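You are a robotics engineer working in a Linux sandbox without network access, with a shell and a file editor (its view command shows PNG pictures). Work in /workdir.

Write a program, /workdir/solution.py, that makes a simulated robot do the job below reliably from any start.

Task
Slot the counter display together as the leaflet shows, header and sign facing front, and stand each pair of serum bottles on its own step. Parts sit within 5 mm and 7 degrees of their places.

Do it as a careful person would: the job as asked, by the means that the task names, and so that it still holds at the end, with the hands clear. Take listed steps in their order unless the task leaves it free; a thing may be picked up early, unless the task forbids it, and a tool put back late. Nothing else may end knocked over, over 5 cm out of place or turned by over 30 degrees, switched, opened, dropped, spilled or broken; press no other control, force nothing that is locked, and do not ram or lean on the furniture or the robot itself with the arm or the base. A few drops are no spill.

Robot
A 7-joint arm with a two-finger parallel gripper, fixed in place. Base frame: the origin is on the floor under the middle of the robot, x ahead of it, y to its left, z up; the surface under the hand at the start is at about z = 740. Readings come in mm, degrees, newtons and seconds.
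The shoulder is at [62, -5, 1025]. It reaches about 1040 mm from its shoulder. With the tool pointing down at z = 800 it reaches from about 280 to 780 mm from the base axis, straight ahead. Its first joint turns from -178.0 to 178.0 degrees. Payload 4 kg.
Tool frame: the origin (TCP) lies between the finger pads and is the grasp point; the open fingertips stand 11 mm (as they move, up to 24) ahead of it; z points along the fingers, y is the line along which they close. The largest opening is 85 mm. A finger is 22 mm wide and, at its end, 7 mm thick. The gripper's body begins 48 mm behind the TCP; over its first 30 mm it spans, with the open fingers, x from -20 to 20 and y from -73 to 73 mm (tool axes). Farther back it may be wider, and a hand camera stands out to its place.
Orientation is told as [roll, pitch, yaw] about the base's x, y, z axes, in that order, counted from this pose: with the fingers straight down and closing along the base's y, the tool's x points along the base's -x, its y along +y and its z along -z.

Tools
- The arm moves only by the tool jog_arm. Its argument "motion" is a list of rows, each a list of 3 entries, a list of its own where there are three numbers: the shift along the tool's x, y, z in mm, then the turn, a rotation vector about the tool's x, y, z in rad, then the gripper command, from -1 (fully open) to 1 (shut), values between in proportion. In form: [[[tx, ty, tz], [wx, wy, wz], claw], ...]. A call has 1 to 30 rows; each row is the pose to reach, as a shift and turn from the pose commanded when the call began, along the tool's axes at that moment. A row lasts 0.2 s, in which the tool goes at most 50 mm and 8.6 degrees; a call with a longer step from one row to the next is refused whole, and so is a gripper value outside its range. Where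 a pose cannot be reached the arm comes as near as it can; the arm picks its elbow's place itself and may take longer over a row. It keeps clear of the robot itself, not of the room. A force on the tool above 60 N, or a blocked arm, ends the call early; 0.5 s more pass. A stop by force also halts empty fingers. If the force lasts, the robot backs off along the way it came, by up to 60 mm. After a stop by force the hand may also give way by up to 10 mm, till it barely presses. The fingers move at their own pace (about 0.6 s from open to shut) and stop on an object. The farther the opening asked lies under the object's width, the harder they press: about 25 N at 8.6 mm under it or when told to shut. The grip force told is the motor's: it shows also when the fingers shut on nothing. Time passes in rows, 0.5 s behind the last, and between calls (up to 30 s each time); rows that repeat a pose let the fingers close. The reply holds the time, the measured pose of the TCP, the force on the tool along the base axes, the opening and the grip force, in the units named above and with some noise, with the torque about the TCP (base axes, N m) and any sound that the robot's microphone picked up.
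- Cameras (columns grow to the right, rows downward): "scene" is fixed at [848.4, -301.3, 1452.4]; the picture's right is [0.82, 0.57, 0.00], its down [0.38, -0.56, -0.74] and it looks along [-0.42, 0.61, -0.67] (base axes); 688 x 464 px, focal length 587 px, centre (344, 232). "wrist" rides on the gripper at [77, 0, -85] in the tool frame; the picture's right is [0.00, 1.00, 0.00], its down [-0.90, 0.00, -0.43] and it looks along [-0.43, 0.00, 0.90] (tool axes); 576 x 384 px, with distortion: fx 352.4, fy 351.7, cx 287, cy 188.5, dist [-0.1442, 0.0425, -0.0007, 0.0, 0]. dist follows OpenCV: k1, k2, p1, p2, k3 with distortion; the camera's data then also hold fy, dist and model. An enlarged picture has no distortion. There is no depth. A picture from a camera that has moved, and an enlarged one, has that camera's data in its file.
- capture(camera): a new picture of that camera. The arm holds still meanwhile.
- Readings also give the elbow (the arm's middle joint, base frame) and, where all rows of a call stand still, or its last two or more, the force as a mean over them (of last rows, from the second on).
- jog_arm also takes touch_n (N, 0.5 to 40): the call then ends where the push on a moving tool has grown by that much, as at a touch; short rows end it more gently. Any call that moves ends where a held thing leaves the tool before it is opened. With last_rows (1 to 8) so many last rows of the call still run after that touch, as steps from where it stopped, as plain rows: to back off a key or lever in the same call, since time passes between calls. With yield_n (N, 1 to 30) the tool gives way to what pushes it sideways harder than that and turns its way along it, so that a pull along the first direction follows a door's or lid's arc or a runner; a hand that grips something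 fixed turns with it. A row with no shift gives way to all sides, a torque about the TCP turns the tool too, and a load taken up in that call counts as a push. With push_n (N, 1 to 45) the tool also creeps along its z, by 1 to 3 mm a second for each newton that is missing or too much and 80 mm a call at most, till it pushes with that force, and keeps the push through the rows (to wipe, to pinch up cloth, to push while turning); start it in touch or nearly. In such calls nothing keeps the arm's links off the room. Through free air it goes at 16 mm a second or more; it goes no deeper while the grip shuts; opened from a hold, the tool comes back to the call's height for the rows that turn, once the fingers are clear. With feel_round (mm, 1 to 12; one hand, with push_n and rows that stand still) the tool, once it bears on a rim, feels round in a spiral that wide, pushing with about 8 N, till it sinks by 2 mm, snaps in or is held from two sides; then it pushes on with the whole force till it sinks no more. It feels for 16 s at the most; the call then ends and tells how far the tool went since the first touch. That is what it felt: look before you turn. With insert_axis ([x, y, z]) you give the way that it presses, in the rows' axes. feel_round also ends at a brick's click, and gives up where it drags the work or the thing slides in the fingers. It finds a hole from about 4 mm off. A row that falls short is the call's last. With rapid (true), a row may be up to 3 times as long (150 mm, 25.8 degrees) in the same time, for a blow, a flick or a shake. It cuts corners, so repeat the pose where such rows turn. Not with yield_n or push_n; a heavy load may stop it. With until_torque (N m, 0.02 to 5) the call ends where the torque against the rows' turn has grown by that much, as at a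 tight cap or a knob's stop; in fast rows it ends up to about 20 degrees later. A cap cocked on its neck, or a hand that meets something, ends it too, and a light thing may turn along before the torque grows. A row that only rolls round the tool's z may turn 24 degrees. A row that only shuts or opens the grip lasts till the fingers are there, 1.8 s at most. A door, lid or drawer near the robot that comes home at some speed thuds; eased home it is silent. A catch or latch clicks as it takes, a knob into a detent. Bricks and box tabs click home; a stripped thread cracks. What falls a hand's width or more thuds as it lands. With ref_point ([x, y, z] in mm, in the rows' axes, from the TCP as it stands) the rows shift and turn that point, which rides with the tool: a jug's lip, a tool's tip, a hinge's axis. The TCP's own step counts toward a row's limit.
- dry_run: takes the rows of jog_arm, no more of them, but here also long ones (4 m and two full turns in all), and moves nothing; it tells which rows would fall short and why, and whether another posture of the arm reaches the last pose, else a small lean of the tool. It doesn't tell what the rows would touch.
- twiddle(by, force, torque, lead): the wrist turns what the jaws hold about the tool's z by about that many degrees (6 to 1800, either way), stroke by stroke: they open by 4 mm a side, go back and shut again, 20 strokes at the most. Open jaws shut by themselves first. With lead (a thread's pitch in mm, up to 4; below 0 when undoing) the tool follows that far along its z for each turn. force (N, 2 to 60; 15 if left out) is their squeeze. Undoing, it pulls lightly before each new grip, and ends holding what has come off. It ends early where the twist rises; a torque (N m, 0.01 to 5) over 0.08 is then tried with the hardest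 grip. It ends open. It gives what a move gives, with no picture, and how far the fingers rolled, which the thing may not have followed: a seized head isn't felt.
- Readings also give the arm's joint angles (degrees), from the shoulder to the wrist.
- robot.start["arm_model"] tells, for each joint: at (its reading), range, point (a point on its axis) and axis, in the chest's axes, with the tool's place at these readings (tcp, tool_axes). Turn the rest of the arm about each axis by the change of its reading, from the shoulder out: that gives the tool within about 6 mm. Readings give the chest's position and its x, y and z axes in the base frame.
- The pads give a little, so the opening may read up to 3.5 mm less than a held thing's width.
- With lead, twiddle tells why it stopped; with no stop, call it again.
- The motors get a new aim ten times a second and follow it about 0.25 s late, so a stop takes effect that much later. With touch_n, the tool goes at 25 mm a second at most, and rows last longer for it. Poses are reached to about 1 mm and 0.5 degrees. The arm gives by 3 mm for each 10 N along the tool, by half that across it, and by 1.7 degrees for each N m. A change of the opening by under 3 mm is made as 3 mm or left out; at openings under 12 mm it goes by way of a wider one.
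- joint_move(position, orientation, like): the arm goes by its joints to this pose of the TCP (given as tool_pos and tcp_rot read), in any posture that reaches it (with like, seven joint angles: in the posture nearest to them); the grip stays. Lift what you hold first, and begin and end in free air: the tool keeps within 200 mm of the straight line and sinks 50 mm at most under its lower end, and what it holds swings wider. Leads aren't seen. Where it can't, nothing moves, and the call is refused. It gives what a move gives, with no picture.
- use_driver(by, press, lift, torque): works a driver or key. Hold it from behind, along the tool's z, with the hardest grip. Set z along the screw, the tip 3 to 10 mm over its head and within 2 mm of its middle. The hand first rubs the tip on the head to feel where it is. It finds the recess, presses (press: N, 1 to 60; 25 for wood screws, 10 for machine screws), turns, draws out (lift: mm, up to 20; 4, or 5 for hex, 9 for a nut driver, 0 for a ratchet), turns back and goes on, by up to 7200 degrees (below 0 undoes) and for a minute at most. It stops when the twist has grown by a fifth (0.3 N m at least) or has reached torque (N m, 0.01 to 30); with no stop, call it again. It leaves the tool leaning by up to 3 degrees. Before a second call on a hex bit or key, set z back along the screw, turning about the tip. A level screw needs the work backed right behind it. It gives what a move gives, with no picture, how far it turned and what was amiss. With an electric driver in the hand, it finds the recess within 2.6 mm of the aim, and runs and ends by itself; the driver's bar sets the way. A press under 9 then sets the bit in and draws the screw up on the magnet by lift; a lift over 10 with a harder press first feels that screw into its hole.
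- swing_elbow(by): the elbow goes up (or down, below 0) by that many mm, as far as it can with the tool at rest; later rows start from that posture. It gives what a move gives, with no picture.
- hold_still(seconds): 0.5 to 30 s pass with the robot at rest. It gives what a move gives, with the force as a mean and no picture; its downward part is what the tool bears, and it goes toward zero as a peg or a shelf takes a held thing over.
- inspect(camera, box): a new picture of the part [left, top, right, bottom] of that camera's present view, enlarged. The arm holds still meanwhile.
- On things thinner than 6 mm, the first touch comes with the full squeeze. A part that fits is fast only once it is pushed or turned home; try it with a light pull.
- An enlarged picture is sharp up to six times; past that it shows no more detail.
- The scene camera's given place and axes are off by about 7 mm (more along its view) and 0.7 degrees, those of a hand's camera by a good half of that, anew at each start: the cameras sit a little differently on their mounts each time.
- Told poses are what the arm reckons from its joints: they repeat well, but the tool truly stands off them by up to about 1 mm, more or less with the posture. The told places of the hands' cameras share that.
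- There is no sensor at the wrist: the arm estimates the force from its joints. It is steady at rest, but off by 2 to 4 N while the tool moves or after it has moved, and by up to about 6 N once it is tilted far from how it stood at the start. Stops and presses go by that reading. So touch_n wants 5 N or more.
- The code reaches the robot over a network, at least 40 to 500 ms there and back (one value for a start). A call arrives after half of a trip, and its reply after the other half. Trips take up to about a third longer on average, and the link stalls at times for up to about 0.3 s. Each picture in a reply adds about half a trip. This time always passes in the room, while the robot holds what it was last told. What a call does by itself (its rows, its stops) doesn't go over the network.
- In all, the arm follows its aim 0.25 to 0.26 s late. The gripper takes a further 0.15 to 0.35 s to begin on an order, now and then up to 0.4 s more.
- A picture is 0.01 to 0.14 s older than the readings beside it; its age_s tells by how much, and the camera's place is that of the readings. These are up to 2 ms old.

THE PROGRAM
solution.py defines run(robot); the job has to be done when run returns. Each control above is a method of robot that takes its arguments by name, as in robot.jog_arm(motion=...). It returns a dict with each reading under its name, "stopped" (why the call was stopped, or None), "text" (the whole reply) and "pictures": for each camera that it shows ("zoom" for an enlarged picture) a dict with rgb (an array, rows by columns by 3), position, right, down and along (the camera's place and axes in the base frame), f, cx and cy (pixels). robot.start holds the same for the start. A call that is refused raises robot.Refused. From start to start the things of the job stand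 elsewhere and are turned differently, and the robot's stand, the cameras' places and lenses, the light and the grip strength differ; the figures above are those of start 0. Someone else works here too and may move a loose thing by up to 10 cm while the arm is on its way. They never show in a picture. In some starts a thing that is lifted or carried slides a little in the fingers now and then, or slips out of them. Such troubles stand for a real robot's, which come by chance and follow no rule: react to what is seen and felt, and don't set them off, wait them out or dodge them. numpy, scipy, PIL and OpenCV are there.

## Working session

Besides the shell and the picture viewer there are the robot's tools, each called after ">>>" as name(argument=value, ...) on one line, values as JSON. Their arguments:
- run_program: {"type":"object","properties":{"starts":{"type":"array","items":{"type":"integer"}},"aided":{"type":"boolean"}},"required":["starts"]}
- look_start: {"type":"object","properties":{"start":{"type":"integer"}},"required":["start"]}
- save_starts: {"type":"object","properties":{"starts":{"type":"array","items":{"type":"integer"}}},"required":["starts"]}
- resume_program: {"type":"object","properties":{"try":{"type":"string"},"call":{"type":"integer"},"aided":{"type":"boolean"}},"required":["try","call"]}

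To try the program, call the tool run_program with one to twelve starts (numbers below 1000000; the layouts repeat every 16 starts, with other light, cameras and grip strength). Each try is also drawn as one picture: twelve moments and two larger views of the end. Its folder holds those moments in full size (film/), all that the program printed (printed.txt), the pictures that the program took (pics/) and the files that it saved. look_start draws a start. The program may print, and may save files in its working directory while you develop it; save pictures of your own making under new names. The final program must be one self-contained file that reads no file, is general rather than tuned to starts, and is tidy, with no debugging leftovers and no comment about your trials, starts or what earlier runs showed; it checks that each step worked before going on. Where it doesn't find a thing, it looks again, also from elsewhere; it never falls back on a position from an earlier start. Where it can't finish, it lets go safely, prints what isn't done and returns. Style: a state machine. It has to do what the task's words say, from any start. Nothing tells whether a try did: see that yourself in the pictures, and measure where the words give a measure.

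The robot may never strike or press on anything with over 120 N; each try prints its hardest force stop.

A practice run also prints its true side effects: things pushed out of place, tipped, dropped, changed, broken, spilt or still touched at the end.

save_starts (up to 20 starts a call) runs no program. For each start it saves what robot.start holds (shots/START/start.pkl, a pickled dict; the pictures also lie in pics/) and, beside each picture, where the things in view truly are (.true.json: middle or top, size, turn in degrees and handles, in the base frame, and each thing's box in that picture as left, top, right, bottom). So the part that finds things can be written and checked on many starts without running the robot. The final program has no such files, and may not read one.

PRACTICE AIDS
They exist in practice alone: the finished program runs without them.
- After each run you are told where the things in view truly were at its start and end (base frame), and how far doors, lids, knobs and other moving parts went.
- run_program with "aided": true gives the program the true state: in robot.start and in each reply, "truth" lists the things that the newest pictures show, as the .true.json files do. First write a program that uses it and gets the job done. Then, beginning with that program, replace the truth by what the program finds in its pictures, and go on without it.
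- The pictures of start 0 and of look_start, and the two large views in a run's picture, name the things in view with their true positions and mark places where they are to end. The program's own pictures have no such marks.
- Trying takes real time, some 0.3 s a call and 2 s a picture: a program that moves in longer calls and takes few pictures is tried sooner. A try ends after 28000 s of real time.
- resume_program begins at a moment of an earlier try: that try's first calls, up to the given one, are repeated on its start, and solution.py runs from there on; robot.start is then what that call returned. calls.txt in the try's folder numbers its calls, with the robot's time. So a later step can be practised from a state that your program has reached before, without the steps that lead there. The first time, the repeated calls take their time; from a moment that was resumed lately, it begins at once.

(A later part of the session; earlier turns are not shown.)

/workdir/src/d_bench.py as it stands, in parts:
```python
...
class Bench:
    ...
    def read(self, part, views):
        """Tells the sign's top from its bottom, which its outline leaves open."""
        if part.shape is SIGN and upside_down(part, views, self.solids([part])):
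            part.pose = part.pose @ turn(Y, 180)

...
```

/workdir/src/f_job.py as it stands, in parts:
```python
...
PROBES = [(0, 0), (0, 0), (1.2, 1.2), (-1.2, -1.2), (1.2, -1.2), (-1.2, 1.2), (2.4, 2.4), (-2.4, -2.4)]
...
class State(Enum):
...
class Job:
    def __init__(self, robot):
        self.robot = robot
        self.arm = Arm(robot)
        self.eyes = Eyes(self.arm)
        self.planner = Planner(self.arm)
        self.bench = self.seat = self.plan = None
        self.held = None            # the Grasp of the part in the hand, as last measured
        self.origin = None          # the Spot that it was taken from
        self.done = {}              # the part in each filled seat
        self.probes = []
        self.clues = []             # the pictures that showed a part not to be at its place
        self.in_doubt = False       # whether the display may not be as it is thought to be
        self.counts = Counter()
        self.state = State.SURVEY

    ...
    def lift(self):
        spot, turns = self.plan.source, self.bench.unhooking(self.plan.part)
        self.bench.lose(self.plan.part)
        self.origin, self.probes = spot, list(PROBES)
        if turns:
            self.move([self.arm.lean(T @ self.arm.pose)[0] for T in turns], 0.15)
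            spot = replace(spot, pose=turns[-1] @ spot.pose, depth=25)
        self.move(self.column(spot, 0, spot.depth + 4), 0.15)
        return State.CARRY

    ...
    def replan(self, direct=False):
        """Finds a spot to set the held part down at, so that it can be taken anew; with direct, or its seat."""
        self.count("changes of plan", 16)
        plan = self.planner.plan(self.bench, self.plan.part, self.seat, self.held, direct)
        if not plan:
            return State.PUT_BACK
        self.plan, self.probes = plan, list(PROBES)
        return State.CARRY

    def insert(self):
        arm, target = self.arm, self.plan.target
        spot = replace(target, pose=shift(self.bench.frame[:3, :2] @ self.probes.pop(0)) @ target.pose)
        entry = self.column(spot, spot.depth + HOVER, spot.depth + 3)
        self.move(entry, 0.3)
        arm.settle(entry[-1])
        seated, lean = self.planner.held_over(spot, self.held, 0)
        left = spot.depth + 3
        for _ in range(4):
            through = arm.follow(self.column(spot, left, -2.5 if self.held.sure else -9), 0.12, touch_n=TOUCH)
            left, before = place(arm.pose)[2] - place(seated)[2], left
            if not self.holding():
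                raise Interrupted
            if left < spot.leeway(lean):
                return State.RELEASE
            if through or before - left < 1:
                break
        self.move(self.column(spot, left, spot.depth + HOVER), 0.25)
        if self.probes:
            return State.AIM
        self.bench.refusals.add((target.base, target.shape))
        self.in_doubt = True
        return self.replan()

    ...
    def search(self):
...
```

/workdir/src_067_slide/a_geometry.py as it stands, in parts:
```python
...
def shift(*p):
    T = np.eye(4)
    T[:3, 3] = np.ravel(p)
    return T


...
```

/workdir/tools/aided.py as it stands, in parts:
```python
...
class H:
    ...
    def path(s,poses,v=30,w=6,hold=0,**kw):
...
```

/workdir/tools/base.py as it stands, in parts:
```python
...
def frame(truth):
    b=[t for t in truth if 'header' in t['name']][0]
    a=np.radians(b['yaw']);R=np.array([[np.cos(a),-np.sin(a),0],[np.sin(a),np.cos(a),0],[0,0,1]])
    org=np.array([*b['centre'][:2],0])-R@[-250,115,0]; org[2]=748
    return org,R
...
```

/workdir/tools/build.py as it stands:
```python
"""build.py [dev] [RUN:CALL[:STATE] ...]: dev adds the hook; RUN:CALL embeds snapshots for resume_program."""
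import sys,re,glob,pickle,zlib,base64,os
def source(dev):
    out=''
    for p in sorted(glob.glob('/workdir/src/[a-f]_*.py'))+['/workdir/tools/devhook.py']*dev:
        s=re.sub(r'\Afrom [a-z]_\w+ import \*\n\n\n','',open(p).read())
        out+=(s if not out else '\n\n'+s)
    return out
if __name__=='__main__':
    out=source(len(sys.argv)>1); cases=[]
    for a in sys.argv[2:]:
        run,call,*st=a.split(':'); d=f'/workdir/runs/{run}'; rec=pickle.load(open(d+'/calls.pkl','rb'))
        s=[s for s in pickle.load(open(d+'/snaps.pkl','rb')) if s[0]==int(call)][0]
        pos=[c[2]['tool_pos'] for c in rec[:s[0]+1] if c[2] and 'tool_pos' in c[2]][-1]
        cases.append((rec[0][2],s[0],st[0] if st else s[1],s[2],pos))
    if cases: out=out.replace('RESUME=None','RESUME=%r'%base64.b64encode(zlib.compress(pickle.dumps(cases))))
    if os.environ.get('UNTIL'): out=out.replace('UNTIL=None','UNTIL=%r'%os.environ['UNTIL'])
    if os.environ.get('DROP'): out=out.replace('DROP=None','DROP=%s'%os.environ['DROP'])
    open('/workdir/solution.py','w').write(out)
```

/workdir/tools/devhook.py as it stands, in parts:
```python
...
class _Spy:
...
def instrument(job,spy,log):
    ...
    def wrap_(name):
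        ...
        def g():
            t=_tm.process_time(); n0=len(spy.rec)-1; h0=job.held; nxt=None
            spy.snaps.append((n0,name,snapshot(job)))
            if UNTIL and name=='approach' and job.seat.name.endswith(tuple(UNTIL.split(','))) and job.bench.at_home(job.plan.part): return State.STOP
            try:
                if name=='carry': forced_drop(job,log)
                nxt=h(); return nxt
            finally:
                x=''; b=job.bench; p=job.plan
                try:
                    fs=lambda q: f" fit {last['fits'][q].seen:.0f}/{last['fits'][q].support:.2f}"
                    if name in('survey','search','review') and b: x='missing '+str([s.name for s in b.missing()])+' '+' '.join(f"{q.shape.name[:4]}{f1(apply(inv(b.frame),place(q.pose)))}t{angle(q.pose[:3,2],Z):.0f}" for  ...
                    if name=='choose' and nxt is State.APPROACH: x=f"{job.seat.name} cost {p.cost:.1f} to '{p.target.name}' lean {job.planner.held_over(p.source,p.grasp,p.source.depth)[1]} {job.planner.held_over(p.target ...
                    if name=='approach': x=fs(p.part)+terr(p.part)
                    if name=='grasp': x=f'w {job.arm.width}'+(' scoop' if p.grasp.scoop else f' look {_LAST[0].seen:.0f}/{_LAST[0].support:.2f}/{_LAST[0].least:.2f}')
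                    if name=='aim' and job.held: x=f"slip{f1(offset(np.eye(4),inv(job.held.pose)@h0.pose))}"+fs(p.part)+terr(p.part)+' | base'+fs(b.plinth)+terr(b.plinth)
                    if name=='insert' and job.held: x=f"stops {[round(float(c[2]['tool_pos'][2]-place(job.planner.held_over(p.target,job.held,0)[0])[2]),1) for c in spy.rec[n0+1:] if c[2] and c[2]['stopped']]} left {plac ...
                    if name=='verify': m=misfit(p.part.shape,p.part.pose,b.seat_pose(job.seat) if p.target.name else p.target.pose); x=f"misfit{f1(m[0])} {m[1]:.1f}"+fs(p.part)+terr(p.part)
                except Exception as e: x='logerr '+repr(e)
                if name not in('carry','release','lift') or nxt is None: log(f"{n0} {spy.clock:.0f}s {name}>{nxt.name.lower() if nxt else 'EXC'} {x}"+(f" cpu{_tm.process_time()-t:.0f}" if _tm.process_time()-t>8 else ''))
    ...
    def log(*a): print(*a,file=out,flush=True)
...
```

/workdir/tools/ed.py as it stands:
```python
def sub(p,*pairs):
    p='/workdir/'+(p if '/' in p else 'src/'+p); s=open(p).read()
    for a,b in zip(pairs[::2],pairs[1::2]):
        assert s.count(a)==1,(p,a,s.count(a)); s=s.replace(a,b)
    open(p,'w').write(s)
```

```bash
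cd /workdir && export PYTHONPATH=tools:$PYTHONPATH && python - <<'E'
from ed import sub
sub('src/f_job.py','        self.probes = []\n','')
sub('src/f_job.py','        self.origin, self.probes = spot, list(PROBES)\n','        self.origin = spot\n')
sub('src/f_job.py','        self.plan, self.probes = plan, list(PROBES)\n','        self.plan = plan\n')
sub('src/f_job.py','''        spot = replace(target, pose=shift(self.bench.frame[:3, :2] @ self.probes.pop(0)) @ target.pose)
''','''        misses = target.base, target.shape, target.name
        probe = PROBES[self.counts[misses] % len(PROBES)]
        spot = replace(target, pose=shift(self.bench.frame[:3, :2] @ probe) @ target.pose)
''')
sub('src/f_job.py','''        if self.probes:
            return State.AIM
''','''        self.counts[misses] += 1
        if self.counts[misses] % len(PROBES):
            return State.AIM
''')
s=open('tools/devhook.py').read().replace("probes {len(job.probes)}","misses {job.counts[p.target.base,p.target.shape,p.target.name]}"); open('tools/devhook.py','w').write(s)
E
sed -n '/    def insert/,/    def straighten/p' src/f_job.py; python tools/build.py dev
```

```text
    def insert(self):
        arm, target = self.arm, self.plan.target
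        misses = target.base, target.shape, target.name
        probe = PROBES[self.counts[misses] % len(PROBES)]
        spot = replace(target, pose=shift(self.bench.frame[:3, :2] @ probe) @ target.pose)
        entry = self.column(spot, spot.depth + HOVER, spot.depth + 3)
        self.move(entry, 0.3)
        arm.settle(entry[-1])
        seated, lean = self.planner.held_over(spot, self.held, 0)
        left = spot.depth + 3
        for _ in range(4):
            through = arm.follow(self.column(spot, left, -2.5 if self.held.sure else -9), 0.12, touch_n=TOUCH)
            left, before = place(arm.pose)[2] - place(seated)[2], left
            if not self.holding():
                raise Interrupted
            if left < spot.leeway(lean):
                return State.RELEASE
            if through or before - left < 1:
                break
        self.move(self.column(spot, left, spot.depth + HOVER), 0.25)
        self.counts[misses] += 1
        if self.counts[misses] % len(PROBES):
            return State.AIM
        self.bench.refusals.add((target.base, target.shape))
        self.in_doubt = True
        return self.replan()

    def straighten(self):
```

>>> run_program(starts=[3024,3025,3026,3027,3028,3029,3030,3031,3032,3033,3034,3036], aided=true)

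```text
start 3024: the program ran to its end; ended at 538 s after 362 calls; force stops 0; side effects: none; picture: runs/071_start3024/film.png
truly, at the start (base frame, mm): display side middle [313.0, 397.0, 824.0], turned -45.0 degrees; display side middle [270.0, 440.0, 824.0], turned -45.0 degrees; display step middle [712.0, 217.0, 763.0], turned -45.0 degrees; serum bottle middle [429.0, 168.0, 782.0], turned -20.0 degrees; serum bottle middle [313.0, 301.0, 782.0], turned -23.0 degrees; display step middle [655.0, 161.0, 763.0], turned -45.0 degrees; serum bottle middle [511.0, 86.0, 782.0], turned 30.0 degrees; serum bottle middle [400.0, 219.0, 782.0], turned -45.0 degrees; display step middle [599.0, 104.0, 763.0], turned -45.0 degrees; serum bottle middle [346.0, 250.0, 782.0], turned -70.0 degrees; serum bottle middle [470.0, 127.0, 782.0], turned 5.0 degrees; display header middle [362.0, 574.0, 800.0], turned -45.0 degrees; display sign middle [206.0, 511.0, 769.0], turned -45.0 degrees; display work board middle [458.0, 316.0, 750.0], turned -45.0 degrees; display plinth middle [486.0, 345.0, 761.0], turned -45.0 degrees
truly, at the end (base frame, mm): display side middle [543.0, 304.0, 830.0], turned -45.0 degrees; display side middle [444.0, 403.0, 830.0], turned -45.0 degrees; display step middle [525.0, 385.0, 867.0], turned -45.0 degrees; serum bottle middle [473.0, 287.0, 850.0], turned -15.0 degrees; serum bottle middle [427.0, 332.0, 850.0], turned -26.0 degrees; display step middle [487.0, 347.0, 837.0], turned -45.0 degrees; serum bottle middle [509.0, 325.0, 880.0], turned 47.0 degrees; serum bottle middle [464.0, 368.0, 880.0], turned -26.0 degrees; display step middle [450.0, 310.0, 807.0], turned -45.0 degrees; serum bottle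 middle [502.0, 407.0, 910.0], turned -72.0 degrees; serum bottle middle [548.0, 362.0, 910.0], turned 26.0 degrees; display header middle [550.0, 410.0, 912.0], turned -45.0 degrees; display sign middle [418.0, 277.0, 781.0], turned -45.0 degrees; display work board middle [457.0, 316.0, 750.0], turned -45.0 degrees; display plinth middle [487.0, 346.0, 761.0], turned -45.0 degrees
The display stands complete.

start 3025: the program ran to its end; ended at 463 s after 351 calls; force stops 0; side effects: none; picture: runs/071_start3025/film.png
truly, at the start (base frame, mm): display side middle [383.0, 397.0, 824.0], turned -45.0 degrees; display side middle [341.0, 440.0, 824.0], turned -45.0 degrees; display step middle [783.0, 217.0, 763.0], turned -45.0 degrees; serum bottle middle [499.0, 185.0, 782.0], turned -29.0 degrees; serum bottle middle [367.0, 291.0, 782.0], turned 71.0 degrees; display step middle [726.0, 161.0, 763.0], turned -45.0 degrees; serum bottle middle [581.0, 86.0, 782.0], turned 30.0 degrees; serum bottle middle [458.0, 209.0, 782.0], turned -45.0 degrees; display step middle [670.0, 104.0, 763.0], turned -45.0 degrees; serum bottle middle [417.0, 250.0, 782.0], turned -70.0 degrees; serum bottle middle [540.0, 127.0, 782.0], turned 5.0 degrees; display header middle [433.0, 574.0, 800.0], turned -45.0 degrees; display sign middle [277.0, 511.0, 769.0], turned -45.0 degrees; display work board middle [528.0, 316.0, 750.0], turned -45.0 degrees; display plinth middle [557.0, 345.0, 761.0], turned -45.0 degrees
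truly, at the end (base frame, mm): display side middle [616.0, 301.0, 830.0], turned -45.0 degrees; display side middle [516.0, 399.0, 830.0], turned -45.0 degrees; display step middle [597.0, 382.0, 867.0], turned -45.0 degrees; serum bottle middle [545.0, 283.0, 850.0], turned -17.0 degrees; serum bottle middle [501.0, 330.0, 850.0], turned 65.0 degrees; display step middle [560.0, 344.0, 837.0], turned -45.0 degrees; serum bottle middle [583.0, 322.0, 880.0], turned 56.0 degrees; serum bottle middle [537.0, 367.0, 880.0], turned -27.0 degrees; display step middle [523.0, 307.0, 807.0], turned -45.0 degrees; serum bottle middle [574.0, 404.0, 910.0], turned -60.0 degrees; serum bottle middle [621.0, 359.0, 910.0], turned 34.0 degrees; display header middle [622.0, 406.0, 912.0], turned -45.0 degrees; display sign middle [490.0, 274.0, 781.0], turned -45.0 degrees; display work board middle [528.0, 316.0, 750.0], turned -45.0 degrees; display plinth middle [559.0, 344.0, 761.0], turned -45.0 degrees
The display stands complete.

start 3026: the program ran to its end; ended at 571 s after 353 calls; force stops 0; side effects: none; picture: runs/071_start3026/film.png
truly, at the start (base frame, mm): display side middle [313.0, 397.0, 824.0], turned -45.0 degrees; display side middle [270.0, 440.0, 824.0], turned -45.0 degrees; display step middle [712.0, 217.0, 763.0], turned -45.0 degrees; serum bottle middle [429.0, 168.0, 782.0], turned -20.0 degrees; serum bottle middle [293.0, 315.0, 782.0], turned 21.0 degrees; display step middle [655.0, 161.0, 763.0], turned -45.0 degrees; serum bottle middle [511.0, 86.0, 782.0], turned 30.0 degrees; serum bottle middle [387.0, 209.0, 782.0], turned -45.0 degrees; display step middle [599.0, 104.0, 763.0], turned -45.0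 degrees; serum bottle middle [346.0, 250.0, 782.0], turned -70.0 degrees; serum bottle middle [485.0, 136.0, 782.0], turned -149.0 degrees; display header middle [362.0, 574.0, 800.0], turned -45.0 degrees; display sign middle [206.0, 511.0, 769.0], turned -45.0 degrees; display work board middle [458.0, 316.0, 750.0], turned -45.0 degrees; display plinth middle [486.0, 345.0, 761.0], turned -45.0 degrees
truly, at the end (base frame, mm): display side middle [544.0, 305.0, 830.0], turned -45.0 degrees; display side middle [445.0, 404.0, 830.0], turned -45.0 degrees; display step middle [526.0, 386.0, 867.0], turned -45.0 degrees; serum bottle middle [473.0, 288.0, 850.0], turned -16.0 degrees; serum bottle middle [428.0, 334.0, 850.0], turned 9.0 degrees; display step middle [489.0, 348.0, 837.0], turned -45.0 degrees; serum bottle middle [511.0, 326.0, 880.0], turned 53.0 degrees; serum bottle middle [466.0, 371.0, 880.0], turned -30.0 degrees; display step middle [451.0, 311.0, 807.0], turned -45.0 degrees; serum bottle middle [503.0, 409.0, 910.0], turned -71.0 degrees; serum bottle middle [548.0, 365.0, 910.0], turned -116.0 degrees; display header middle [551.0, 410.0, 912.0], turned -45.0 degrees; display sign middle [419.0, 278.0, 781.0], turned -45.0 degrees; display work board middle [457.0, 316.0, 750.0], turned -45.0 degrees; display plinth middle [488.0, 347.0, 761.0], turned -45.0 degrees
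The display stands complete.

start 3027: the program ran to its end; ended at 593 s after 355 calls; force stops 0; side effects: none; picture: runs/071_start3027/film.png
truly, at the start (base frame, mm): display side middle [277.0, 574.0, 824.0], turned -45.0 degrees; display side middle [235.0, 617.0, 824.0], turned -45.0 degrees; display step middle [677.0, 394.0, 763.0], turned -45.0 degrees; serum bottle middle [393.0, 345.0, 782.0], turned -20.0 degrees; serum bottle middle [252.0, 500.0, 782.0], turned -98.0 degrees; display step middle [620.0, 337.0, 763.0], turned -45.0 degrees; serum bottle middle [475.0, 263.0, 782.0], turned 30.0 degrees; serum bottle middle [358.0, 399.0, 782.0], turned 75.0 degrees; display step middle [564.0, 281.0, 763.0], turned -45.0 degrees; serum bottle middle [311.0, 427.0, 782.0], turned -70.0 degrees; serum bottle middle [434.0, 304.0, 782.0], turned 5.0 degrees; display header middle [327.0, 751.0, 800.0], turned -45.0 degrees; display sign middle [171.0, 687.0, 769.0], turned -45.0 degrees
truly, at the end (base frame, mm): display side middle [509.0, 482.0, 830.0], turned -45.0 degrees; display side middle [410.0, 582.0, 830.0], turned -45.0 degrees; display step middle [491.0, 564.0, 867.0], turned 135.0 degrees; serum bottle middle [394.0, 511.0, 850.0], turned -3.0 degrees; serum bottle middle [438.0, 466.0, 850.0], turned -121.0 degrees; display step middle [454.0, 526.0, 837.0], turned 135.0 degrees; serum bottle middle [431.0, 550.0, 880.0], turned 52.0 degrees; serum bottle middle [476.0, 503.0, 880.0], turned 62.0 degrees; display step middle [416.0, 489.0, 807.0], turned 135.0 degrees; serum bottle middle [514.0, 540.0, 910.0], turned -74.0 degrees; serum bottle middle [469.0, 586.0, 910.0], turned 25.0 degrees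; display header middle [517.0, 588.0, 912.0], turned -45.0 degrees; display sign middle [384.0, 456.0, 781.0], turned -45.0 degrees; display work board middle [422.0, 493.0, 750.0], turned -45.0 degrees; display plinth middle [453.0, 524.0, 761.0], turned -45.0 degrees
The display stands complete.

start 3028: the program ran to its end; ended at 610 s after 382 calls; force stops 0; side effects: none; picture: runs/071_start3028/film.png
truly, at the start (base frame, mm): display side middle [383.0, 468.0, 824.0], turned -45.0 degrees; display side middle [341.0, 511.0, 824.0], turned -45.0 degrees; display step middle [783.0, 288.0, 763.0], turned -45.0 degrees; serum bottle middle [503.0, 256.0, 782.0], turned -175.0 degrees; serum bottle middle [376.0, 362.0, 782.0], turned -95.0 degrees; display step middle [726.0, 231.0, 763.0], turned -45.0 degrees; serum bottle middle [581.0, 157.0, 782.0], turned 30.0 degrees; serum bottle middle [458.0, 280.0, 782.0], turned -45.0 degrees; display step middle [670.0, 175.0, 763.0], turned -45.0 degrees; serum bottle middle [417.0, 321.0, 782.0], turned -70.0 degrees; serum bottle middle [540.0, 198.0, 782.0], turned 5.0 degrees; display header middle [433.0, 645.0, 800.0], turned -45.0 degrees; display sign middle [277.0, 581.0, 769.0], turned -45.0 degrees; display work board middle [528.0, 387.0, 750.0], turned -45.0 degrees; display plinth middle [557.0, 416.0, 761.0], turned -45.0 degrees
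truly, at the end (base frame, mm): display side middle [613.0, 373.0, 830.0], turned -45.0 degrees; display side middle [515.0, 472.0, 830.0], turned -45.0 degrees; display step middle [595.0, 454.0, 867.0], turned -45.0 degrees; serum bottle middle [543.0, 357.0, 850.0], turned 179.0 degrees; serum bottle middle [498.0, 403.0, 850.0], turned -99.0 degrees; display step middle [558.0, 416.0, 837.0], turned -45.0 degrees; serum bottle middle [580.0, 395.0, 880.0], turned 48.0 degrees; serum bottle middle [534.0, 439.0, 880.0], turned -31.0 degrees; display step middle [521.0, 380.0, 807.0], turned -45.0 degrees; serum bottle middle [572.0, 477.0, 910.0], turned -65.0 degrees; serum bottle middle [618.0, 431.0, 910.0], turned 21.0 degrees; display header middle [621.0, 479.0, 912.0], turned -45.0 degrees; display sign middle [488.0, 348.0, 781.0], turned -45.0 degrees; display work board middle [527.0, 385.0, 750.0], turned -45.0 degrees; display plinth middle [557.0, 416.0, 761.0], turned -45.0 degrees
The display stands complete.

start 3029: the program ran to its end; ended at 908 s after 464 calls; force stops 0; side effects: none; picture: runs/071_start3029/film.png
truly, at the start (base frame, mm): display side middle [313.0, 468.0, 824.0], turned -45.0 degrees; display side middle [270.0, 511.0, 824.0], turned -45.0 degrees; display step middle [712.0, 288.0, 763.0], turned -45.0 degrees; serum bottle middle [429.0, 239.0, 782.0], turned -20.0 degrees; serum bottle middle [305.0, 362.0, 782.0], turned -95.0 degrees; display step middle [655.0, 231.0, 763.0], turned -45.0 degrees; serum bottle middle [491.0, 149.0, 782.0], turned 39.0 degrees; serum bottle middle [387.0, 280.0, 782.0], turned -45.0 degrees; display step middle [590.0, 201.0, 763.0], turned 137.0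 degrees; serum bottle middle [346.0, 321.0, 782.0], turned -70.0 degrees; serum bottle middle [470.0, 198.0, 782.0], turned 5.0 degrees; display header middle [362.0, 645.0, 800.0], turned -45.0 degrees; display sign middle [206.0, 581.0, 769.0], turned -45.0 degrees
truly, at the end (base frame, mm): display side middle [542.0, 376.0, 830.0], turned -45.0 degrees; display side middle [443.0, 476.0, 830.0], turned -45.0 degrees; display step middle [525.0, 458.0, 867.0], turned -45.0 degrees; serum bottle middle [472.0, 362.0, 850.0], turned -17.0 degrees; serum bottle middle [427.0, 406.0, 850.0], turned -102.0 degrees; display step middle [487.0, 421.0, 837.0], turned -45.0 degrees; serum bottle middle [509.0, 398.0, 880.0], turned 63.0 degrees; serum bottle middle [465.0, 444.0, 880.0], turned -37.0 degrees; display step middle [449.0, 383.0, 807.0], turned 135.0 degrees; serum bottle middle [502.0, 482.0, 910.0], turned -80.0 degrees; serum bottle middle [548.0, 436.0, 910.0], turned 26.0 degrees; display header middle [550.0, 482.0, 912.0], turned -45.0 degrees; display sign middle [416.0, 350.0, 781.0], turned -45.0 degrees; display work board middle [458.0, 387.0, 750.0], turned -45.0 degrees; display plinth middle [486.0, 419.0, 761.0], turned -45.0 degrees
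The display stands complete.

start 3030: the program ran to its end; ended at 425 s after 220 calls; force stops 0; side effects: none; picture: runs/071_start3030/film.png
truly, at the start (base frame, mm): display side middle [313.0, 468.0, 824.0], turned -45.0 degrees; display side middle [270.0, 511.0, 824.0], turned -45.0 degrees; display step middle [712.0, 288.0, 763.0], turned -45.0 degrees; serum bottle middle [429.0, 239.0, 782.0], turned -20.0 degrees; serum bottle middle [305.0, 362.0, 782.0], turned -95.0 degrees; display step middle [655.0, 231.0, 763.0], turned -45.0 degrees; serum bottle middle [499.0, 141.0, 782.0], turned 105.0 degrees; serum bottle middle [387.0, 280.0, 782.0], turned -45.0 degrees; display step middle [599.0, 175.0, 763.0], turned -45.0 degrees; serum bottle middle [346.0, 321.0, 782.0], turned -70.0 degrees; serum bottle middle [470.0, 198.0, 782.0], turned 5.0 degrees; display header middle [362.0, 645.0, 800.0], turned -45.0 degrees; display sign middle [206.0, 581.0, 769.0], turned -45.0 degrees
truly, at the end (base frame, mm): display side middle [543.0, 374.0, 830.0], turned -45.0 degrees; display side middle [444.0, 474.0, 830.0], turned -45.0 degrees; display step middle [525.0, 456.0, 867.0], turned -45.0 degrees; serum bottle middle [428.0, 239.0, 782.0], turned -20.0 degrees; serum bottle middle [305.0, 362.0, 782.0], turned -95.0 degrees; display step middle [487.0, 419.0, 837.0], turned -45.0 degrees; serum bottle middle [499.0, 141.0, 782.0], turned 105.0 degrees; serum bottle middle [387.0, 280.0, 782.0], turned -45.0 degrees; display step middle [450.0, 381.0, 807.0], turned -45.0 degrees; serum bottle middle [346.0, 321.0, 782.0], turned -70.0 degrees; serum bottle middle [469.0, 198.0, 782.0], turned 5.0 degrees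; display header middle [344.0, 628.0, 761.0], turned -44.0 degrees; display sign middle [206.0, 581.0, 769.0], turned -45.0 degrees; display work board middle [457.0, 387.0, 750.0], turned -45.0 degrees; display plinth middle [486.0, 417.0, 761.0], turned -45.0 degrees
Stopped: too many looks for a way to take the header
Not done: header, left purple bottle, right purple bottle, left yellow bottle, right yellow bottle, left pink bottle, right pink bottle, sign

start 3031: the program ran to its end; ended at 490 s after 354 calls; force stops 0; side effects: none; picture: runs/071_start3031/film.png
truly, at the start (base frame, mm): display side middle [313.0, 468.0, 824.0], turned -45.0 degrees; display side middle [270.0, 511.0, 824.0], turned -45.0 degrees; display step middle [739.0, 286.0, 763.0], turned -32.0 degrees; serum bottle middle [429.0, 239.0, 782.0], turned -20.0 degrees; serum bottle middle [284.0, 385.0, 782.0], turned 146.0 degrees; display step middle [655.0, 231.0, 763.0], turned -45.0 degrees; serum bottle middle [511.0, 157.0, 782.0], turned 30.0 degrees; serum bottle middle [387.0, 280.0, 782.0], turned -45.0 degrees; display step middle [599.0, 175.0, 763.0], turned -45.0 degrees; serum bottle middle [346.0, 321.0, 782.0], turned -70.0 degrees; serum bottle middle [470.0, 198.0, 782.0], turned 5.0 degrees; display header middle [362.0, 645.0, 800.0], turned -45.0 degrees; display sign middle [206.0, 581.0, 769.0], turned -45.0 degrees; display work board middle [458.0, 387.0, 750.0], turned -45.0 degrees; display plinth middle [486.0, 416.0, 761.0], turned -45.0 degrees
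truly, at the end (base frame, mm): display side middle [543.0, 375.0, 830.0], turned -46.0 degrees; display side middle [444.0, 475.0, 830.0], turned -45.0 degrees; display step middle [526.0, 456.0, 867.0], turned -45.0 degrees; serum bottle middle [427.0, 406.0, 850.0], turned -11.0 degrees; serum bottle middle [472.0, 360.0, 850.0], turned 126.0 degrees; display step middle [487.0, 420.0, 837.0], turned -45.0 degrees; serum bottle middle [510.0, 397.0, 880.0], turned 48.0 degrees; serum bottle middle [465.0, 442.0, 880.0], turned -47.0 degrees; display step middle [450.0, 383.0, 807.0], turned -45.0 degrees; serum bottle middle [503.0, 478.0, 910.0], turned -78.0 degrees; serum bottle middle [548.0, 434.0, 910.0], turned 17.0 degrees; display header middle [551.0, 481.0, 912.0], turned -45.0 degrees; display sign middle [417.0, 348.0, 781.0], turned -45.0 degrees; display work board middle [458.0, 387.0, 750.0], turned -45.0 degrees; display plinth middle [487.0, 418.0, 761.0], turned -45.0 degrees
The display stands complete.

start 3032: the program ran to its end; ended at 738 s after 441 calls; force stops 0; side effects: none; picture: runs/071_start3032/film.png
truly, at the start (base frame, mm): display side middle [383.0, 468.0, 824.0], turned -45.0 degrees; display side middle [341.0, 511.0, 824.0], turned -45.0 degrees; display step middle [783.0, 288.0, 763.0], turned -45.0 degrees; serum bottle middle [499.0, 239.0, 782.0], turned -20.0 degrees; serum bottle middle [376.0, 362.0, 782.0], turned -95.0 degrees; display step middle [726.0, 231.0, 763.0], turned -45.0 degrees; serum bottle middle [581.0, 157.0, 782.0], turned 30.0 degrees; serum bottle middle [458.0, 280.0, 782.0], turned -45.0 degrees; display step middle [670.0, 175.0, 763.0], turned -45.0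 degrees; serum bottle middle [417.0, 321.0, 782.0], turned -70.0 degrees; serum bottle middle [540.0, 198.0, 782.0], turned 5.0 degrees; display header middle [433.0, 645.0, 800.0], turned -45.0 degrees; display sign middle [277.0, 581.0, 769.0], turned -45.0 degrees; display work board middle [528.0, 387.0, 750.0], turned -45.0 degrees; display plinth middle [557.0, 416.0, 761.0], turned -45.0 degrees
truly, at the end (base frame, mm): display side middle [614.0, 372.0, 830.0], turned -45.0 degrees; display side middle [514.0, 470.0, 830.0], turned -45.0 degrees; display step middle [595.0, 452.0, 867.0], turned -44.0 degrees; serum bottle middle [545.0, 356.0, 850.0], turned -21.0 degrees; serum bottle middle [498.0, 400.0, 850.0], turned -102.0 degrees; display step middle [558.0, 416.0, 837.0], turned -44.0 degrees; serum bottle middle [581.0, 393.0, 880.0], turned 40.0 degrees; serum bottle middle [535.0, 439.0, 880.0], turned -35.0 degrees; display step middle [521.0, 378.0, 807.0], turned -44.0 degrees; serum bottle middle [572.0, 475.0, 910.0], turned -34.0 degrees; serum bottle middle [617.0, 430.0, 910.0], turned 32.0 degrees; display header middle [620.0, 478.0, 912.0], turned -44.0 degrees; display sign middle [488.0, 346.0, 781.0], turned -45.0 degrees; display work board middle [528.0, 387.0, 750.0], turned -45.0 degrees; display plinth middle [557.0, 415.0, 761.0], turned -45.0 degrees
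The display stands complete.

start 3033: the program ran to its end; ended at 508 s after 350 calls; force stops 0; side effects: none; picture: runs/071_start3033/film.png
truly, at the start (base frame, mm): display side middle [348.0, 503.0, 824.0], turned -45.0 degrees; display side middle [305.0, 546.0, 824.0], turned -45.0 degrees; display step middle [747.0, 323.0, 763.0], turned -45.0 degrees; serum bottle middle [464.0, 274.0, 782.0], turned -20.0 degrees; serum bottle middle [341.0, 397.0, 782.0], turned -95.0 degrees; display step middle [691.0, 267.0, 763.0], turned -45.0 degrees; serum bottle middle [546.0, 192.0, 782.0], turned 30.0 degrees; serum bottle middle [423.0, 315.0, 782.0], turned -45.0 degrees; display step middle [634.0, 210.0, 763.0], turned -45.0 degrees; serum bottle middle [397.0, 351.0, 782.0], turned -71.0 degrees; serum bottle middle [505.0, 233.0, 782.0], turned 5.0 degrees; display header middle [397.0, 680.0, 800.0], turned -45.0 degrees; display sign middle [242.0, 617.0, 769.0], turned -45.0 degrees
truly, at the end (base frame, mm): display side middle [581.0, 410.0, 830.0], turned -45.0 degrees; display side middle [481.0, 509.0, 830.0], turned -45.0 degrees; display step middle [562.0, 492.0, 867.0], turned -45.0 degrees; serum bottle middle [511.0, 394.0, 850.0], turned -2.0 degrees; serum bottle middle [466.0, 438.0, 850.0], turned -100.0 degrees; display step middle [525.0, 454.0, 837.0], turned -45.0 degrees; serum bottle middle [548.0, 432.0, 880.0], turned 56.0 degrees; serum bottle middle [503.0, 477.0, 880.0], turned -38.0 degrees; display step middle [489.0, 416.0, 807.0], turned -45.0 degrees; serum bottle middle [539.0, 514.0, 910.0], turned -111.0 degrees; serum bottle middle [585.0, 469.0, 910.0], turned 25.0 degrees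; display header middle [587.0, 517.0, 912.0], turned -45.0 degrees; display sign middle [455.0, 384.0, 781.0], turned -45.0 degrees; display work board middle [493.0, 422.0, 750.0], turned -45.0 degrees; display plinth middle [524.0, 453.0, 761.0], turned -45.0 degrees
The display stands complete.

start 3034: the program ran to its end; ended at 790 s after 462 calls; force stops 0; side effects: none; picture: runs/071_start3034/film.png
truly, at the start (base frame, mm): display side middle [454.0, 468.0, 824.0], turned -45.0 degrees; display side middle [412.0, 511.0, 824.0], turned -45.0 degrees; display step middle [853.0, 288.0, 763.0], turned -45.0 degrees; serum bottle middle [570.0, 239.0, 782.0], turned -20.0 degrees; serum bottle middle [436.0, 355.0, 782.0], turned 142.0 degrees; display step middle [797.0, 231.0, 763.0], turned -45.0 degrees; serum bottle middle [652.0, 157.0, 782.0], turned 30.0 degrees; serum bottle middle [529.0, 280.0, 782.0], turned -45.0 degrees; display step middle [740.0, 175.0, 763.0], turned -45.0 degrees; serum bottle middle [488.0, 321.0, 782.0], turned -70.0 degrees; serum bottle middle [611.0, 198.0, 782.0], turned 5.0 degrees; display header middle [503.0, 645.0, 800.0], turned -45.0 degrees; display sign middle [348.0, 581.0, 769.0], turned -45.0 degrees; display work board middle [599.0, 387.0, 750.0], turned -45.0 degrees; display plinth middle [628.0, 416.0, 761.0], turned -45.0 degrees
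truly, at the end (base frame, mm): display side middle [684.0, 373.0, 830.0], turned -44.0 degrees; display side middle [584.0, 471.0, 830.0], turned -44.0 degrees; display step middle [666.0, 454.0, 867.0], turned -44.0 degrees; serum bottle middle [614.0, 357.0, 850.0], turned -18.0 degrees; serum bottle middle [568.0, 401.0, 850.0], turned 147.0 degrees; display step middle [629.0, 416.0, 837.0], turned -44.0 degrees; serum bottle middle [651.0, 393.0, 880.0], turned 52.0 degrees; serum bottle middle [606.0, 438.0, 880.0], turned -32.0 degrees; display step middle [591.0, 379.0, 807.0], turned -44.0 degrees; serum bottle middle [642.0, 478.0, 910.0], turned -71.0 degrees; serum bottle middle [689.0, 432.0, 910.0], turned -2.0 degrees; display header middle [690.0, 480.0, 912.0], turned -44.0 degrees; display sign middle [559.0, 346.0, 781.0], turned -44.0 degrees; display work board middle [598.0, 385.0, 750.0], turned -45.0 degrees; display plinth middle [627.0, 415.0, 761.0], turned -44.0 degrees
The display stands complete.

start 3036: the program ran to its end; ended at 544 s after 353 calls; force stops 0; side effects: none; picture: runs/071_start3036/film.png
truly, at the start (base frame, mm): display side middle [419.0, 433.0, 824.0], turned -45.0 degrees; display side middle [376.0, 475.0, 824.0], turned -45.0 degrees; display step middle [818.0, 252.0, 763.0], turned -45.0 degrees; serum bottle middle [549.0, 211.0, 782.0], turned 156.0 degrees; serum bottle middle [419.0, 337.0, 782.0], turned -121.0 degrees; display step middle [762.0, 196.0, 763.0], turned -45.0 degrees; serum bottle middle [640.0, 124.0, 782.0], turned -106.0 degrees; serum bottle middle [494.0, 245.0, 782.0], turned -45.0 degrees; display step middle [705.0, 139.0, 763.0], turned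 -45.0 degrees; serum bottle middle [453.0, 286.0, 782.0], turned -70.0 degrees; serum bottle middle [576.0, 163.0, 782.0], turned 5.0 degrees; display header middle [468.0, 610.0, 800.0], turned -45.0 degrees; display sign middle [313.0, 546.0, 769.0], turned -45.0 degrees
truly, at the end (base frame, mm): display side middle [650.0, 338.0, 830.0], turned -45.0 degrees; display side middle [551.0, 436.0, 830.0], turned -45.0 degrees; display step middle [632.0, 419.0, 867.0], turned -45.0 degrees; serum bottle middle [581.0, 320.0, 850.0], turned 161.0 degrees; serum bottle middle [535.0, 365.0, 850.0], turned -141.0 degrees; display step middle [595.0, 381.0, 837.0], turned -45.0 degrees; serum bottle middle [618.0, 358.0, 880.0], turned -88.0 degrees; serum bottle middle [573.0, 404.0, 880.0], turned -29.0 degrees; display step middle [557.0, 343.0, 807.0], turned -44.0 degrees; serum bottle middle [610.0, 441.0, 910.0], turned -57.0 degrees; serum bottle middle [656.0, 396.0, 910.0], turned 10.0 degrees; display header middle [657.0, 444.0, 912.0], turned -45.0 degrees; display sign middle [524.0, 312.0, 781.0], turned -45.0 degrees; display work board middle [563.0, 351.0, 750.0], turned -45.0 degrees; display plinth middle [593.0, 380.0, 761.0], turned -45.0 degrees
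The display stands complete.
```

```bash
cd /workdir && export PYTHONPATH=tools:$PYTHONPATH && python tools/lg.py 071 16 | grep -v "aim>insert slip" | cut -c1-175
```

```text
== 071_start3024 layout 0 537s The display stands complete.
   header       161 281s insert>aim stops [7.6, 7.6] left 68.3 F(0.5 1.4 0.5) misses 1
   END worst mm bottle 1.6, deg side 0
== 071_start3025 layout 1 463s The display stands complete.
   END worst mm bottle 1.6, deg side 0
== 071_start3026 layout 2 570s The display stands complete.
   END worst mm bottle 2.7, deg side 0
== 071_start3027 layout 3 592s The display stands complete.
   sign            ! 336 stopped in row 17: the held thing left the tool; the commanded pose is [] F [1.2, -0.6, 0.6] w 0.0
   sign         335 537s carry>EXC 
   sign         336 540s recover>search 
   sign         338 557s search>choose missing []  err(-0.1 0.4 -0.5) tilt 0/0 cpu15
   END worst mm bottle 2.9, deg side 0
== 071_start3028 layout 4 609s The display stands complete.
   sign         334 535s aim>carry slip(-3.2 -1.5 5.7 0.2 3.1 -0.1) fit 151/0.90 err(0.8 -0.7 -2.7) tilt 3/1 | base fit 2063/0.87 err(-0.3 -0.9 -1.0) tilt 0/0
   END worst mm bottle 1.5, deg side 0
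== 071_start3029 layout 5 907s The display stands complete.
   left side       ! 59 stopped in row 5: the held thing left the tool; the commanded pose is  [] F [-0.9, 0.9, -0.2] w 0.0
   left side    58 124s carry>EXC 
   left side    59 128s recover>search 
   left side    61 192s search>choose missing [] side(-284.4 -66.4 38.7)t87 err(0.5 0.6 -1.6) tilt 0/0 cpu99
   left side    80 192s choose>approach left side cost 5.8 to '' lean 0.0 0.0 tilt 77 30 w6 at(-160.2 -85.6 76.0)t0
   left side    80 242s approach>search  fit 1739/0.20 err(3.6 -3.7 -2.4) tilt 79/69 cpu10
   left side    84 302s search>choose missing [] side(-283.7 -65.9 38.5)t86 err(0.4 0.6 -1.5) tilt 0/0 cpu56
   left side    103 302s choose>approach left side cost 5.8 to '' lean 0.0 0.0 tilt 76 30 w6 at(-160.2 -85.6 76.0)t0
   left side    119 383s insert>aim stops [13.2, 12.7] left 36.2 F(0.2 -1.1 -0.8) misses 1
   left side    153 432s insert>aim stops [6.9, 6.6] left 42.0 F(-0.7 0.7 -1.4) misses 1
   sign         438 878s insert>aim stops [12.7, 12.3] left 36.2 F(-0.8 -0.6 -1.6) misses 1
   END worst mm bottle 2.6, deg side 0
== 071_start3030 layout 6 424s Stopped: too many looks for a way to take the header
Not done: header, left purple bottle, right purple bottle, left yellow bottle, right yellow bottle, left pink bottle, right pink bottle, sign
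   middle step  95 154s approach>search  fit 894/0.05 err(31.1 61.3 -0.6) tilt 0/0
   middle step  99 209s search>choose missing [] step(206.8 -98.7 15.4)t0 err(0.2 -1.3 -1.0) tilt 0/0 cpu65
   header          ! 182 stopped in row 9: the held thing left the tool; the commanded pose is  ['heard: thud'] F [-2.3, -1.6, 0.7] w 0.0
   header       181 332s carry>EXC 
   header       182 335s recover>search 
   header       184 350s search>choose missing [] head(-250.6 50.0 12.1)t100 err(0.1 -1.6 -0.6) tilt 0/0 cpu20
   header       193 350s choose>search 
   header       193 386s search>choose missing [] head(-250.4 50.0 12.4)t100 err(0.1 -1.3 -0.6) tilt 0/0
   header       202 386s choose>search 
   header       202 405s search>choose missing [] head(-250.3 50.1 12.2)t100 err(0.2 -1.3 -1.0) tilt 0/0
   header       211 405s choose>search 
   header       211 424s search>choose missing [] head(-250.2 49.9 12.8)t100 err(0.1 -1.4 -0.5) tilt 0/0
   header       220 424s choose>EXC 
   END worst mm sign 314.6, deg header 101
== 071_start3031 layout 7 489s The display stands complete.
   END worst mm bottle 2.4, deg side 1
== 071_start3032 layout 8 737s The display stands complete.
   header       161 291s insert>aim stops [18.1, 17.8] left 67.6 F(-0.5 -0.4 0.9) misses 1
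   left purple     ! 193 stopped in row 5: the held thing left the tool; the commanded pose is  [] F [-0.2, 0.7, -0.7] w 10.1
   left purple  192 327s carry>EXC 
   left purple  193 331s recover>search 
   left purple  195 347s search>choose missing [] purp(-55.2 -198.6 13.5)t90 err(-0.9 -1.7 -0.0) tilt 0/0
   left purple  204 347s choose>approach left purple bottle cost 7.6 to '' lean 0.0 0.0 tilt 38 55 w26 at(-350.0 10.0 34.0)t0
   left purple     ! 218 stopped in row 29: the held thing left the tool; the commanded pose is [] F [0.8, -0.5, 1.6] w 10.5
   left purple  217 385s carry>EXC 
   left purple  218 404s recover>search 
   left purple  223 418s search>choose missing [] purp(-247.4 5.5 13.1)t91 err(-0.9 -1.7 0.1) tilt 0/0
   left purple  232 418s choose>approach left purple bottle cost 8.7 to '' lean 0.0 0.0 tilt 26 65 w26 at(175.0 -80.0 34.0)t0
   END worst mm bottle 2.4, deg step 1
== 071_start3033 layout 9 508s The display stands complete.
   END worst mm step 2.0, deg side 0
== 071_start3034 layout 10 788s The display stands complete.
   front step   70 148s approach>search  fit 1043/0.07 err(17.0 11.6 -2.3) tilt 0/0
   front step   74 161s search>choose missing [] step(222.6 -104.2 14.0)t0 err(-2.9 0.5 -1.4) tilt 0/0 cpu24
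   top step     133 269s choose>approach top step cost 13.8 to '' lean 0.0 0.0 tilt 25 25 w36s at(250.0 -90.5 14.3)t0
   header       187 361s choose>approach header cost 10.7 to '' lean 8.5 0.0 tilt 11 10 w6 at(-160.0 -85.6 52.5)t0
   header       199 386s lift>EXC 
   header       200 390s recover>carry 
   header       205 410s insert>aim stops [11.5, 11.5] left 34.9 F(-0.7 1.4 -0.9) misses 1
   header       214 422s insert>aim stops [10.6, 10.2] left 35.3 F(0.2 1.3 0.3) misses 2
   header       223 434s insert>aim stops [10.8, 10.8] left 34.9 F(0.7 1.5 -1.4) misses 3
   header       232 445s insert>aim stops [10.9, 10.8] left 35.2 F(1.6 0.6 -1.9) misses 4
   sign         425 736s approach>choose  fit 355/0.98 err(-3.3 -0.2 -0.3) tilt 0/0
   END worst mm bottle 2.3, deg side 0
== 071_start3036 layout 12 543s The display stands complete.
   END worst mm bottle 2.5, deg step 1
```

View /workdir/runs/071_start3030/film.png

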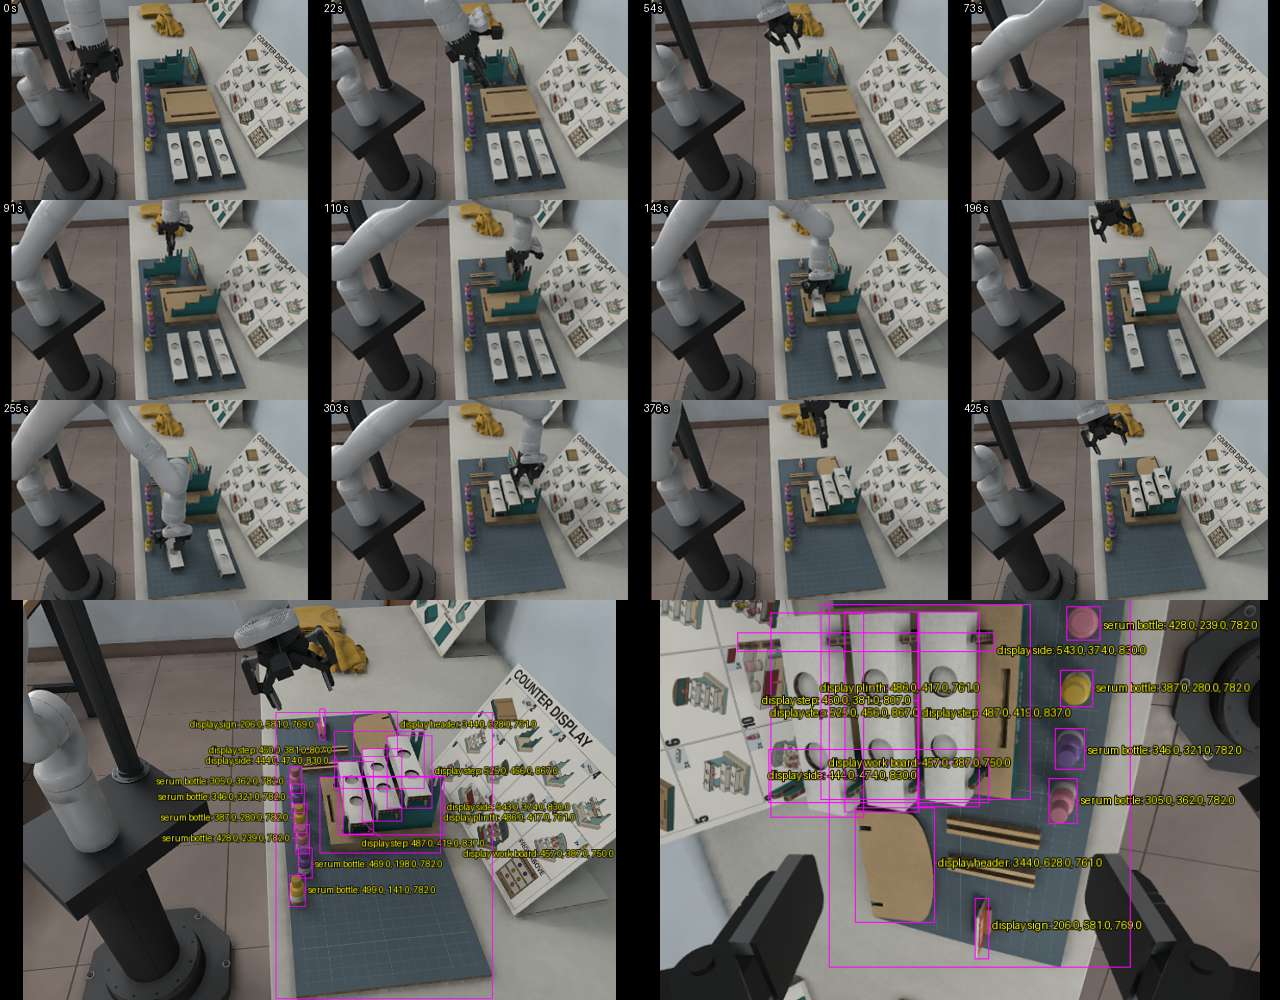

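```bash
cd /workdir && python - <<'E'
import glob,re,os
for f in sorted(glob.glob('runs/*/log.txt')):
    L=open(f).read().split('\n'); seat=''; out=None
    d=os.path.dirname(f)
    if int(os.path.basename(d)[:3])<30: continue
    for i,l in enumerate(L):
        m=re.search(r'choose>approach (.*?) cost',l)
        if m: seat=m.group(1)
        if seat=='header' and ('left the tool' in l or 'DROP' in l):
            nxt=[q for q in L[i+1:i+8] if 'search>' in q]
            m=re.search(r'head\([^)]*\)t\d+',nxt[0]) if nxt else None
            how=re.search(r'row \d+|share [\d.]+',l)
            p=open(d+'/printed.txt').read() if os.path.exists(d+'/printed.txt') else ''
            print(os.path.basename(d),'L%d'%(int(d.split('start')[1])%16),'forced' if 'DROP' in l else 'natural',how and how.group(0),m.group(0) if m else (nxt[0][:70] if nxt else ''),'STUCK' if 'Stopped' in p and 'header' in p else '')
E
echo; python - <<'E'
import glob,re,os,collections
C=collections.Counter(); n=0
for f in sorted(glob.glob('/workdir/runs/*/log.txt')):
    d=os.path.basename(os.path.dirname(f))
    t=open(f).read()
    if int(d[:3])<30 or 'survey>' not in t: continue
    n+=1; seat=''
    for l in t.split('\n'):
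        m=re.search(r'choose>approach (.*?) cost',l)
        if m: seat=m.group(1).split()[-1]
        m=re.search(r'row (\d+): the held thing left',l)
        if m: C[seat]+=1; C['rows',min(int(m.group(1))//5,5)*5]+=1
print(n,sorted(C.items(),key=str))
E
```

```text
030_start212 L4 forced share 0.07 head(-252.2 22.4 14.2)t90 STUCK
030_start213 L5 forced share 0.00 156 246s search>choose missing []  err(0.8 -0.8 -1.7) tilt 0/0 cpu14 
030_start214 L6 forced share 0.93 156 246s search>choose missing []  err(-0.4 -1.9 0.2) tilt 0/0 cpu14 
030_start215 L7 forced share 0.09 157 284s search>choose missing []  err(-1.4 -2.1 -1.5) tilt 0/0 cpu15 
030_start216 L8 forced share 0.17 head(-252.8 22.5 13.9)t90 STUCK
030_start217 L9 forced share 0.00 head(-250.6 79.4 51.9)t6 
030_start218 L10 forced share 0.64 head(-154.0 -53.2 22.2)t85 STUCK
030_start219 L11 forced share 0.57 180 329s search>choose missing ['header']  err(0.7 1.7 -1.2) tilt 0/0  STUCK
030_start221 L13 forced share 0.71 head(-505.3 96.0 89.2)t90 
041_start319 L15 natural row 5 head(-252.1 21.7 14.4)t90 
056_start912 L0 forced share 0.38 head(-261.2 127.0 5.3)t102 
056_start913 L1 forced share 0.90 head(-23.0 90.5 168.4)t25 
056_start918 L6 forced share 0.39 head(-262.4 159.3 -0.3)t94 STUCK
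066_start918 L6 natural row 30 245 590s search>choose missing ['step', 'step', 'step', 'side', 'side' STUCK
071_start3030 L6 natural row 9 head(-250.6 50.0 12.1)t100 STUCK

151 [('bottle', 7), ('header', 2), ('side', 8), ('sign', 16), ('step', 9), (('rows', 0), 16), (('rows', 10), 2), (('rows', 15), 3), (('rows', 25), 1), (('rows', 5), 20)]
```

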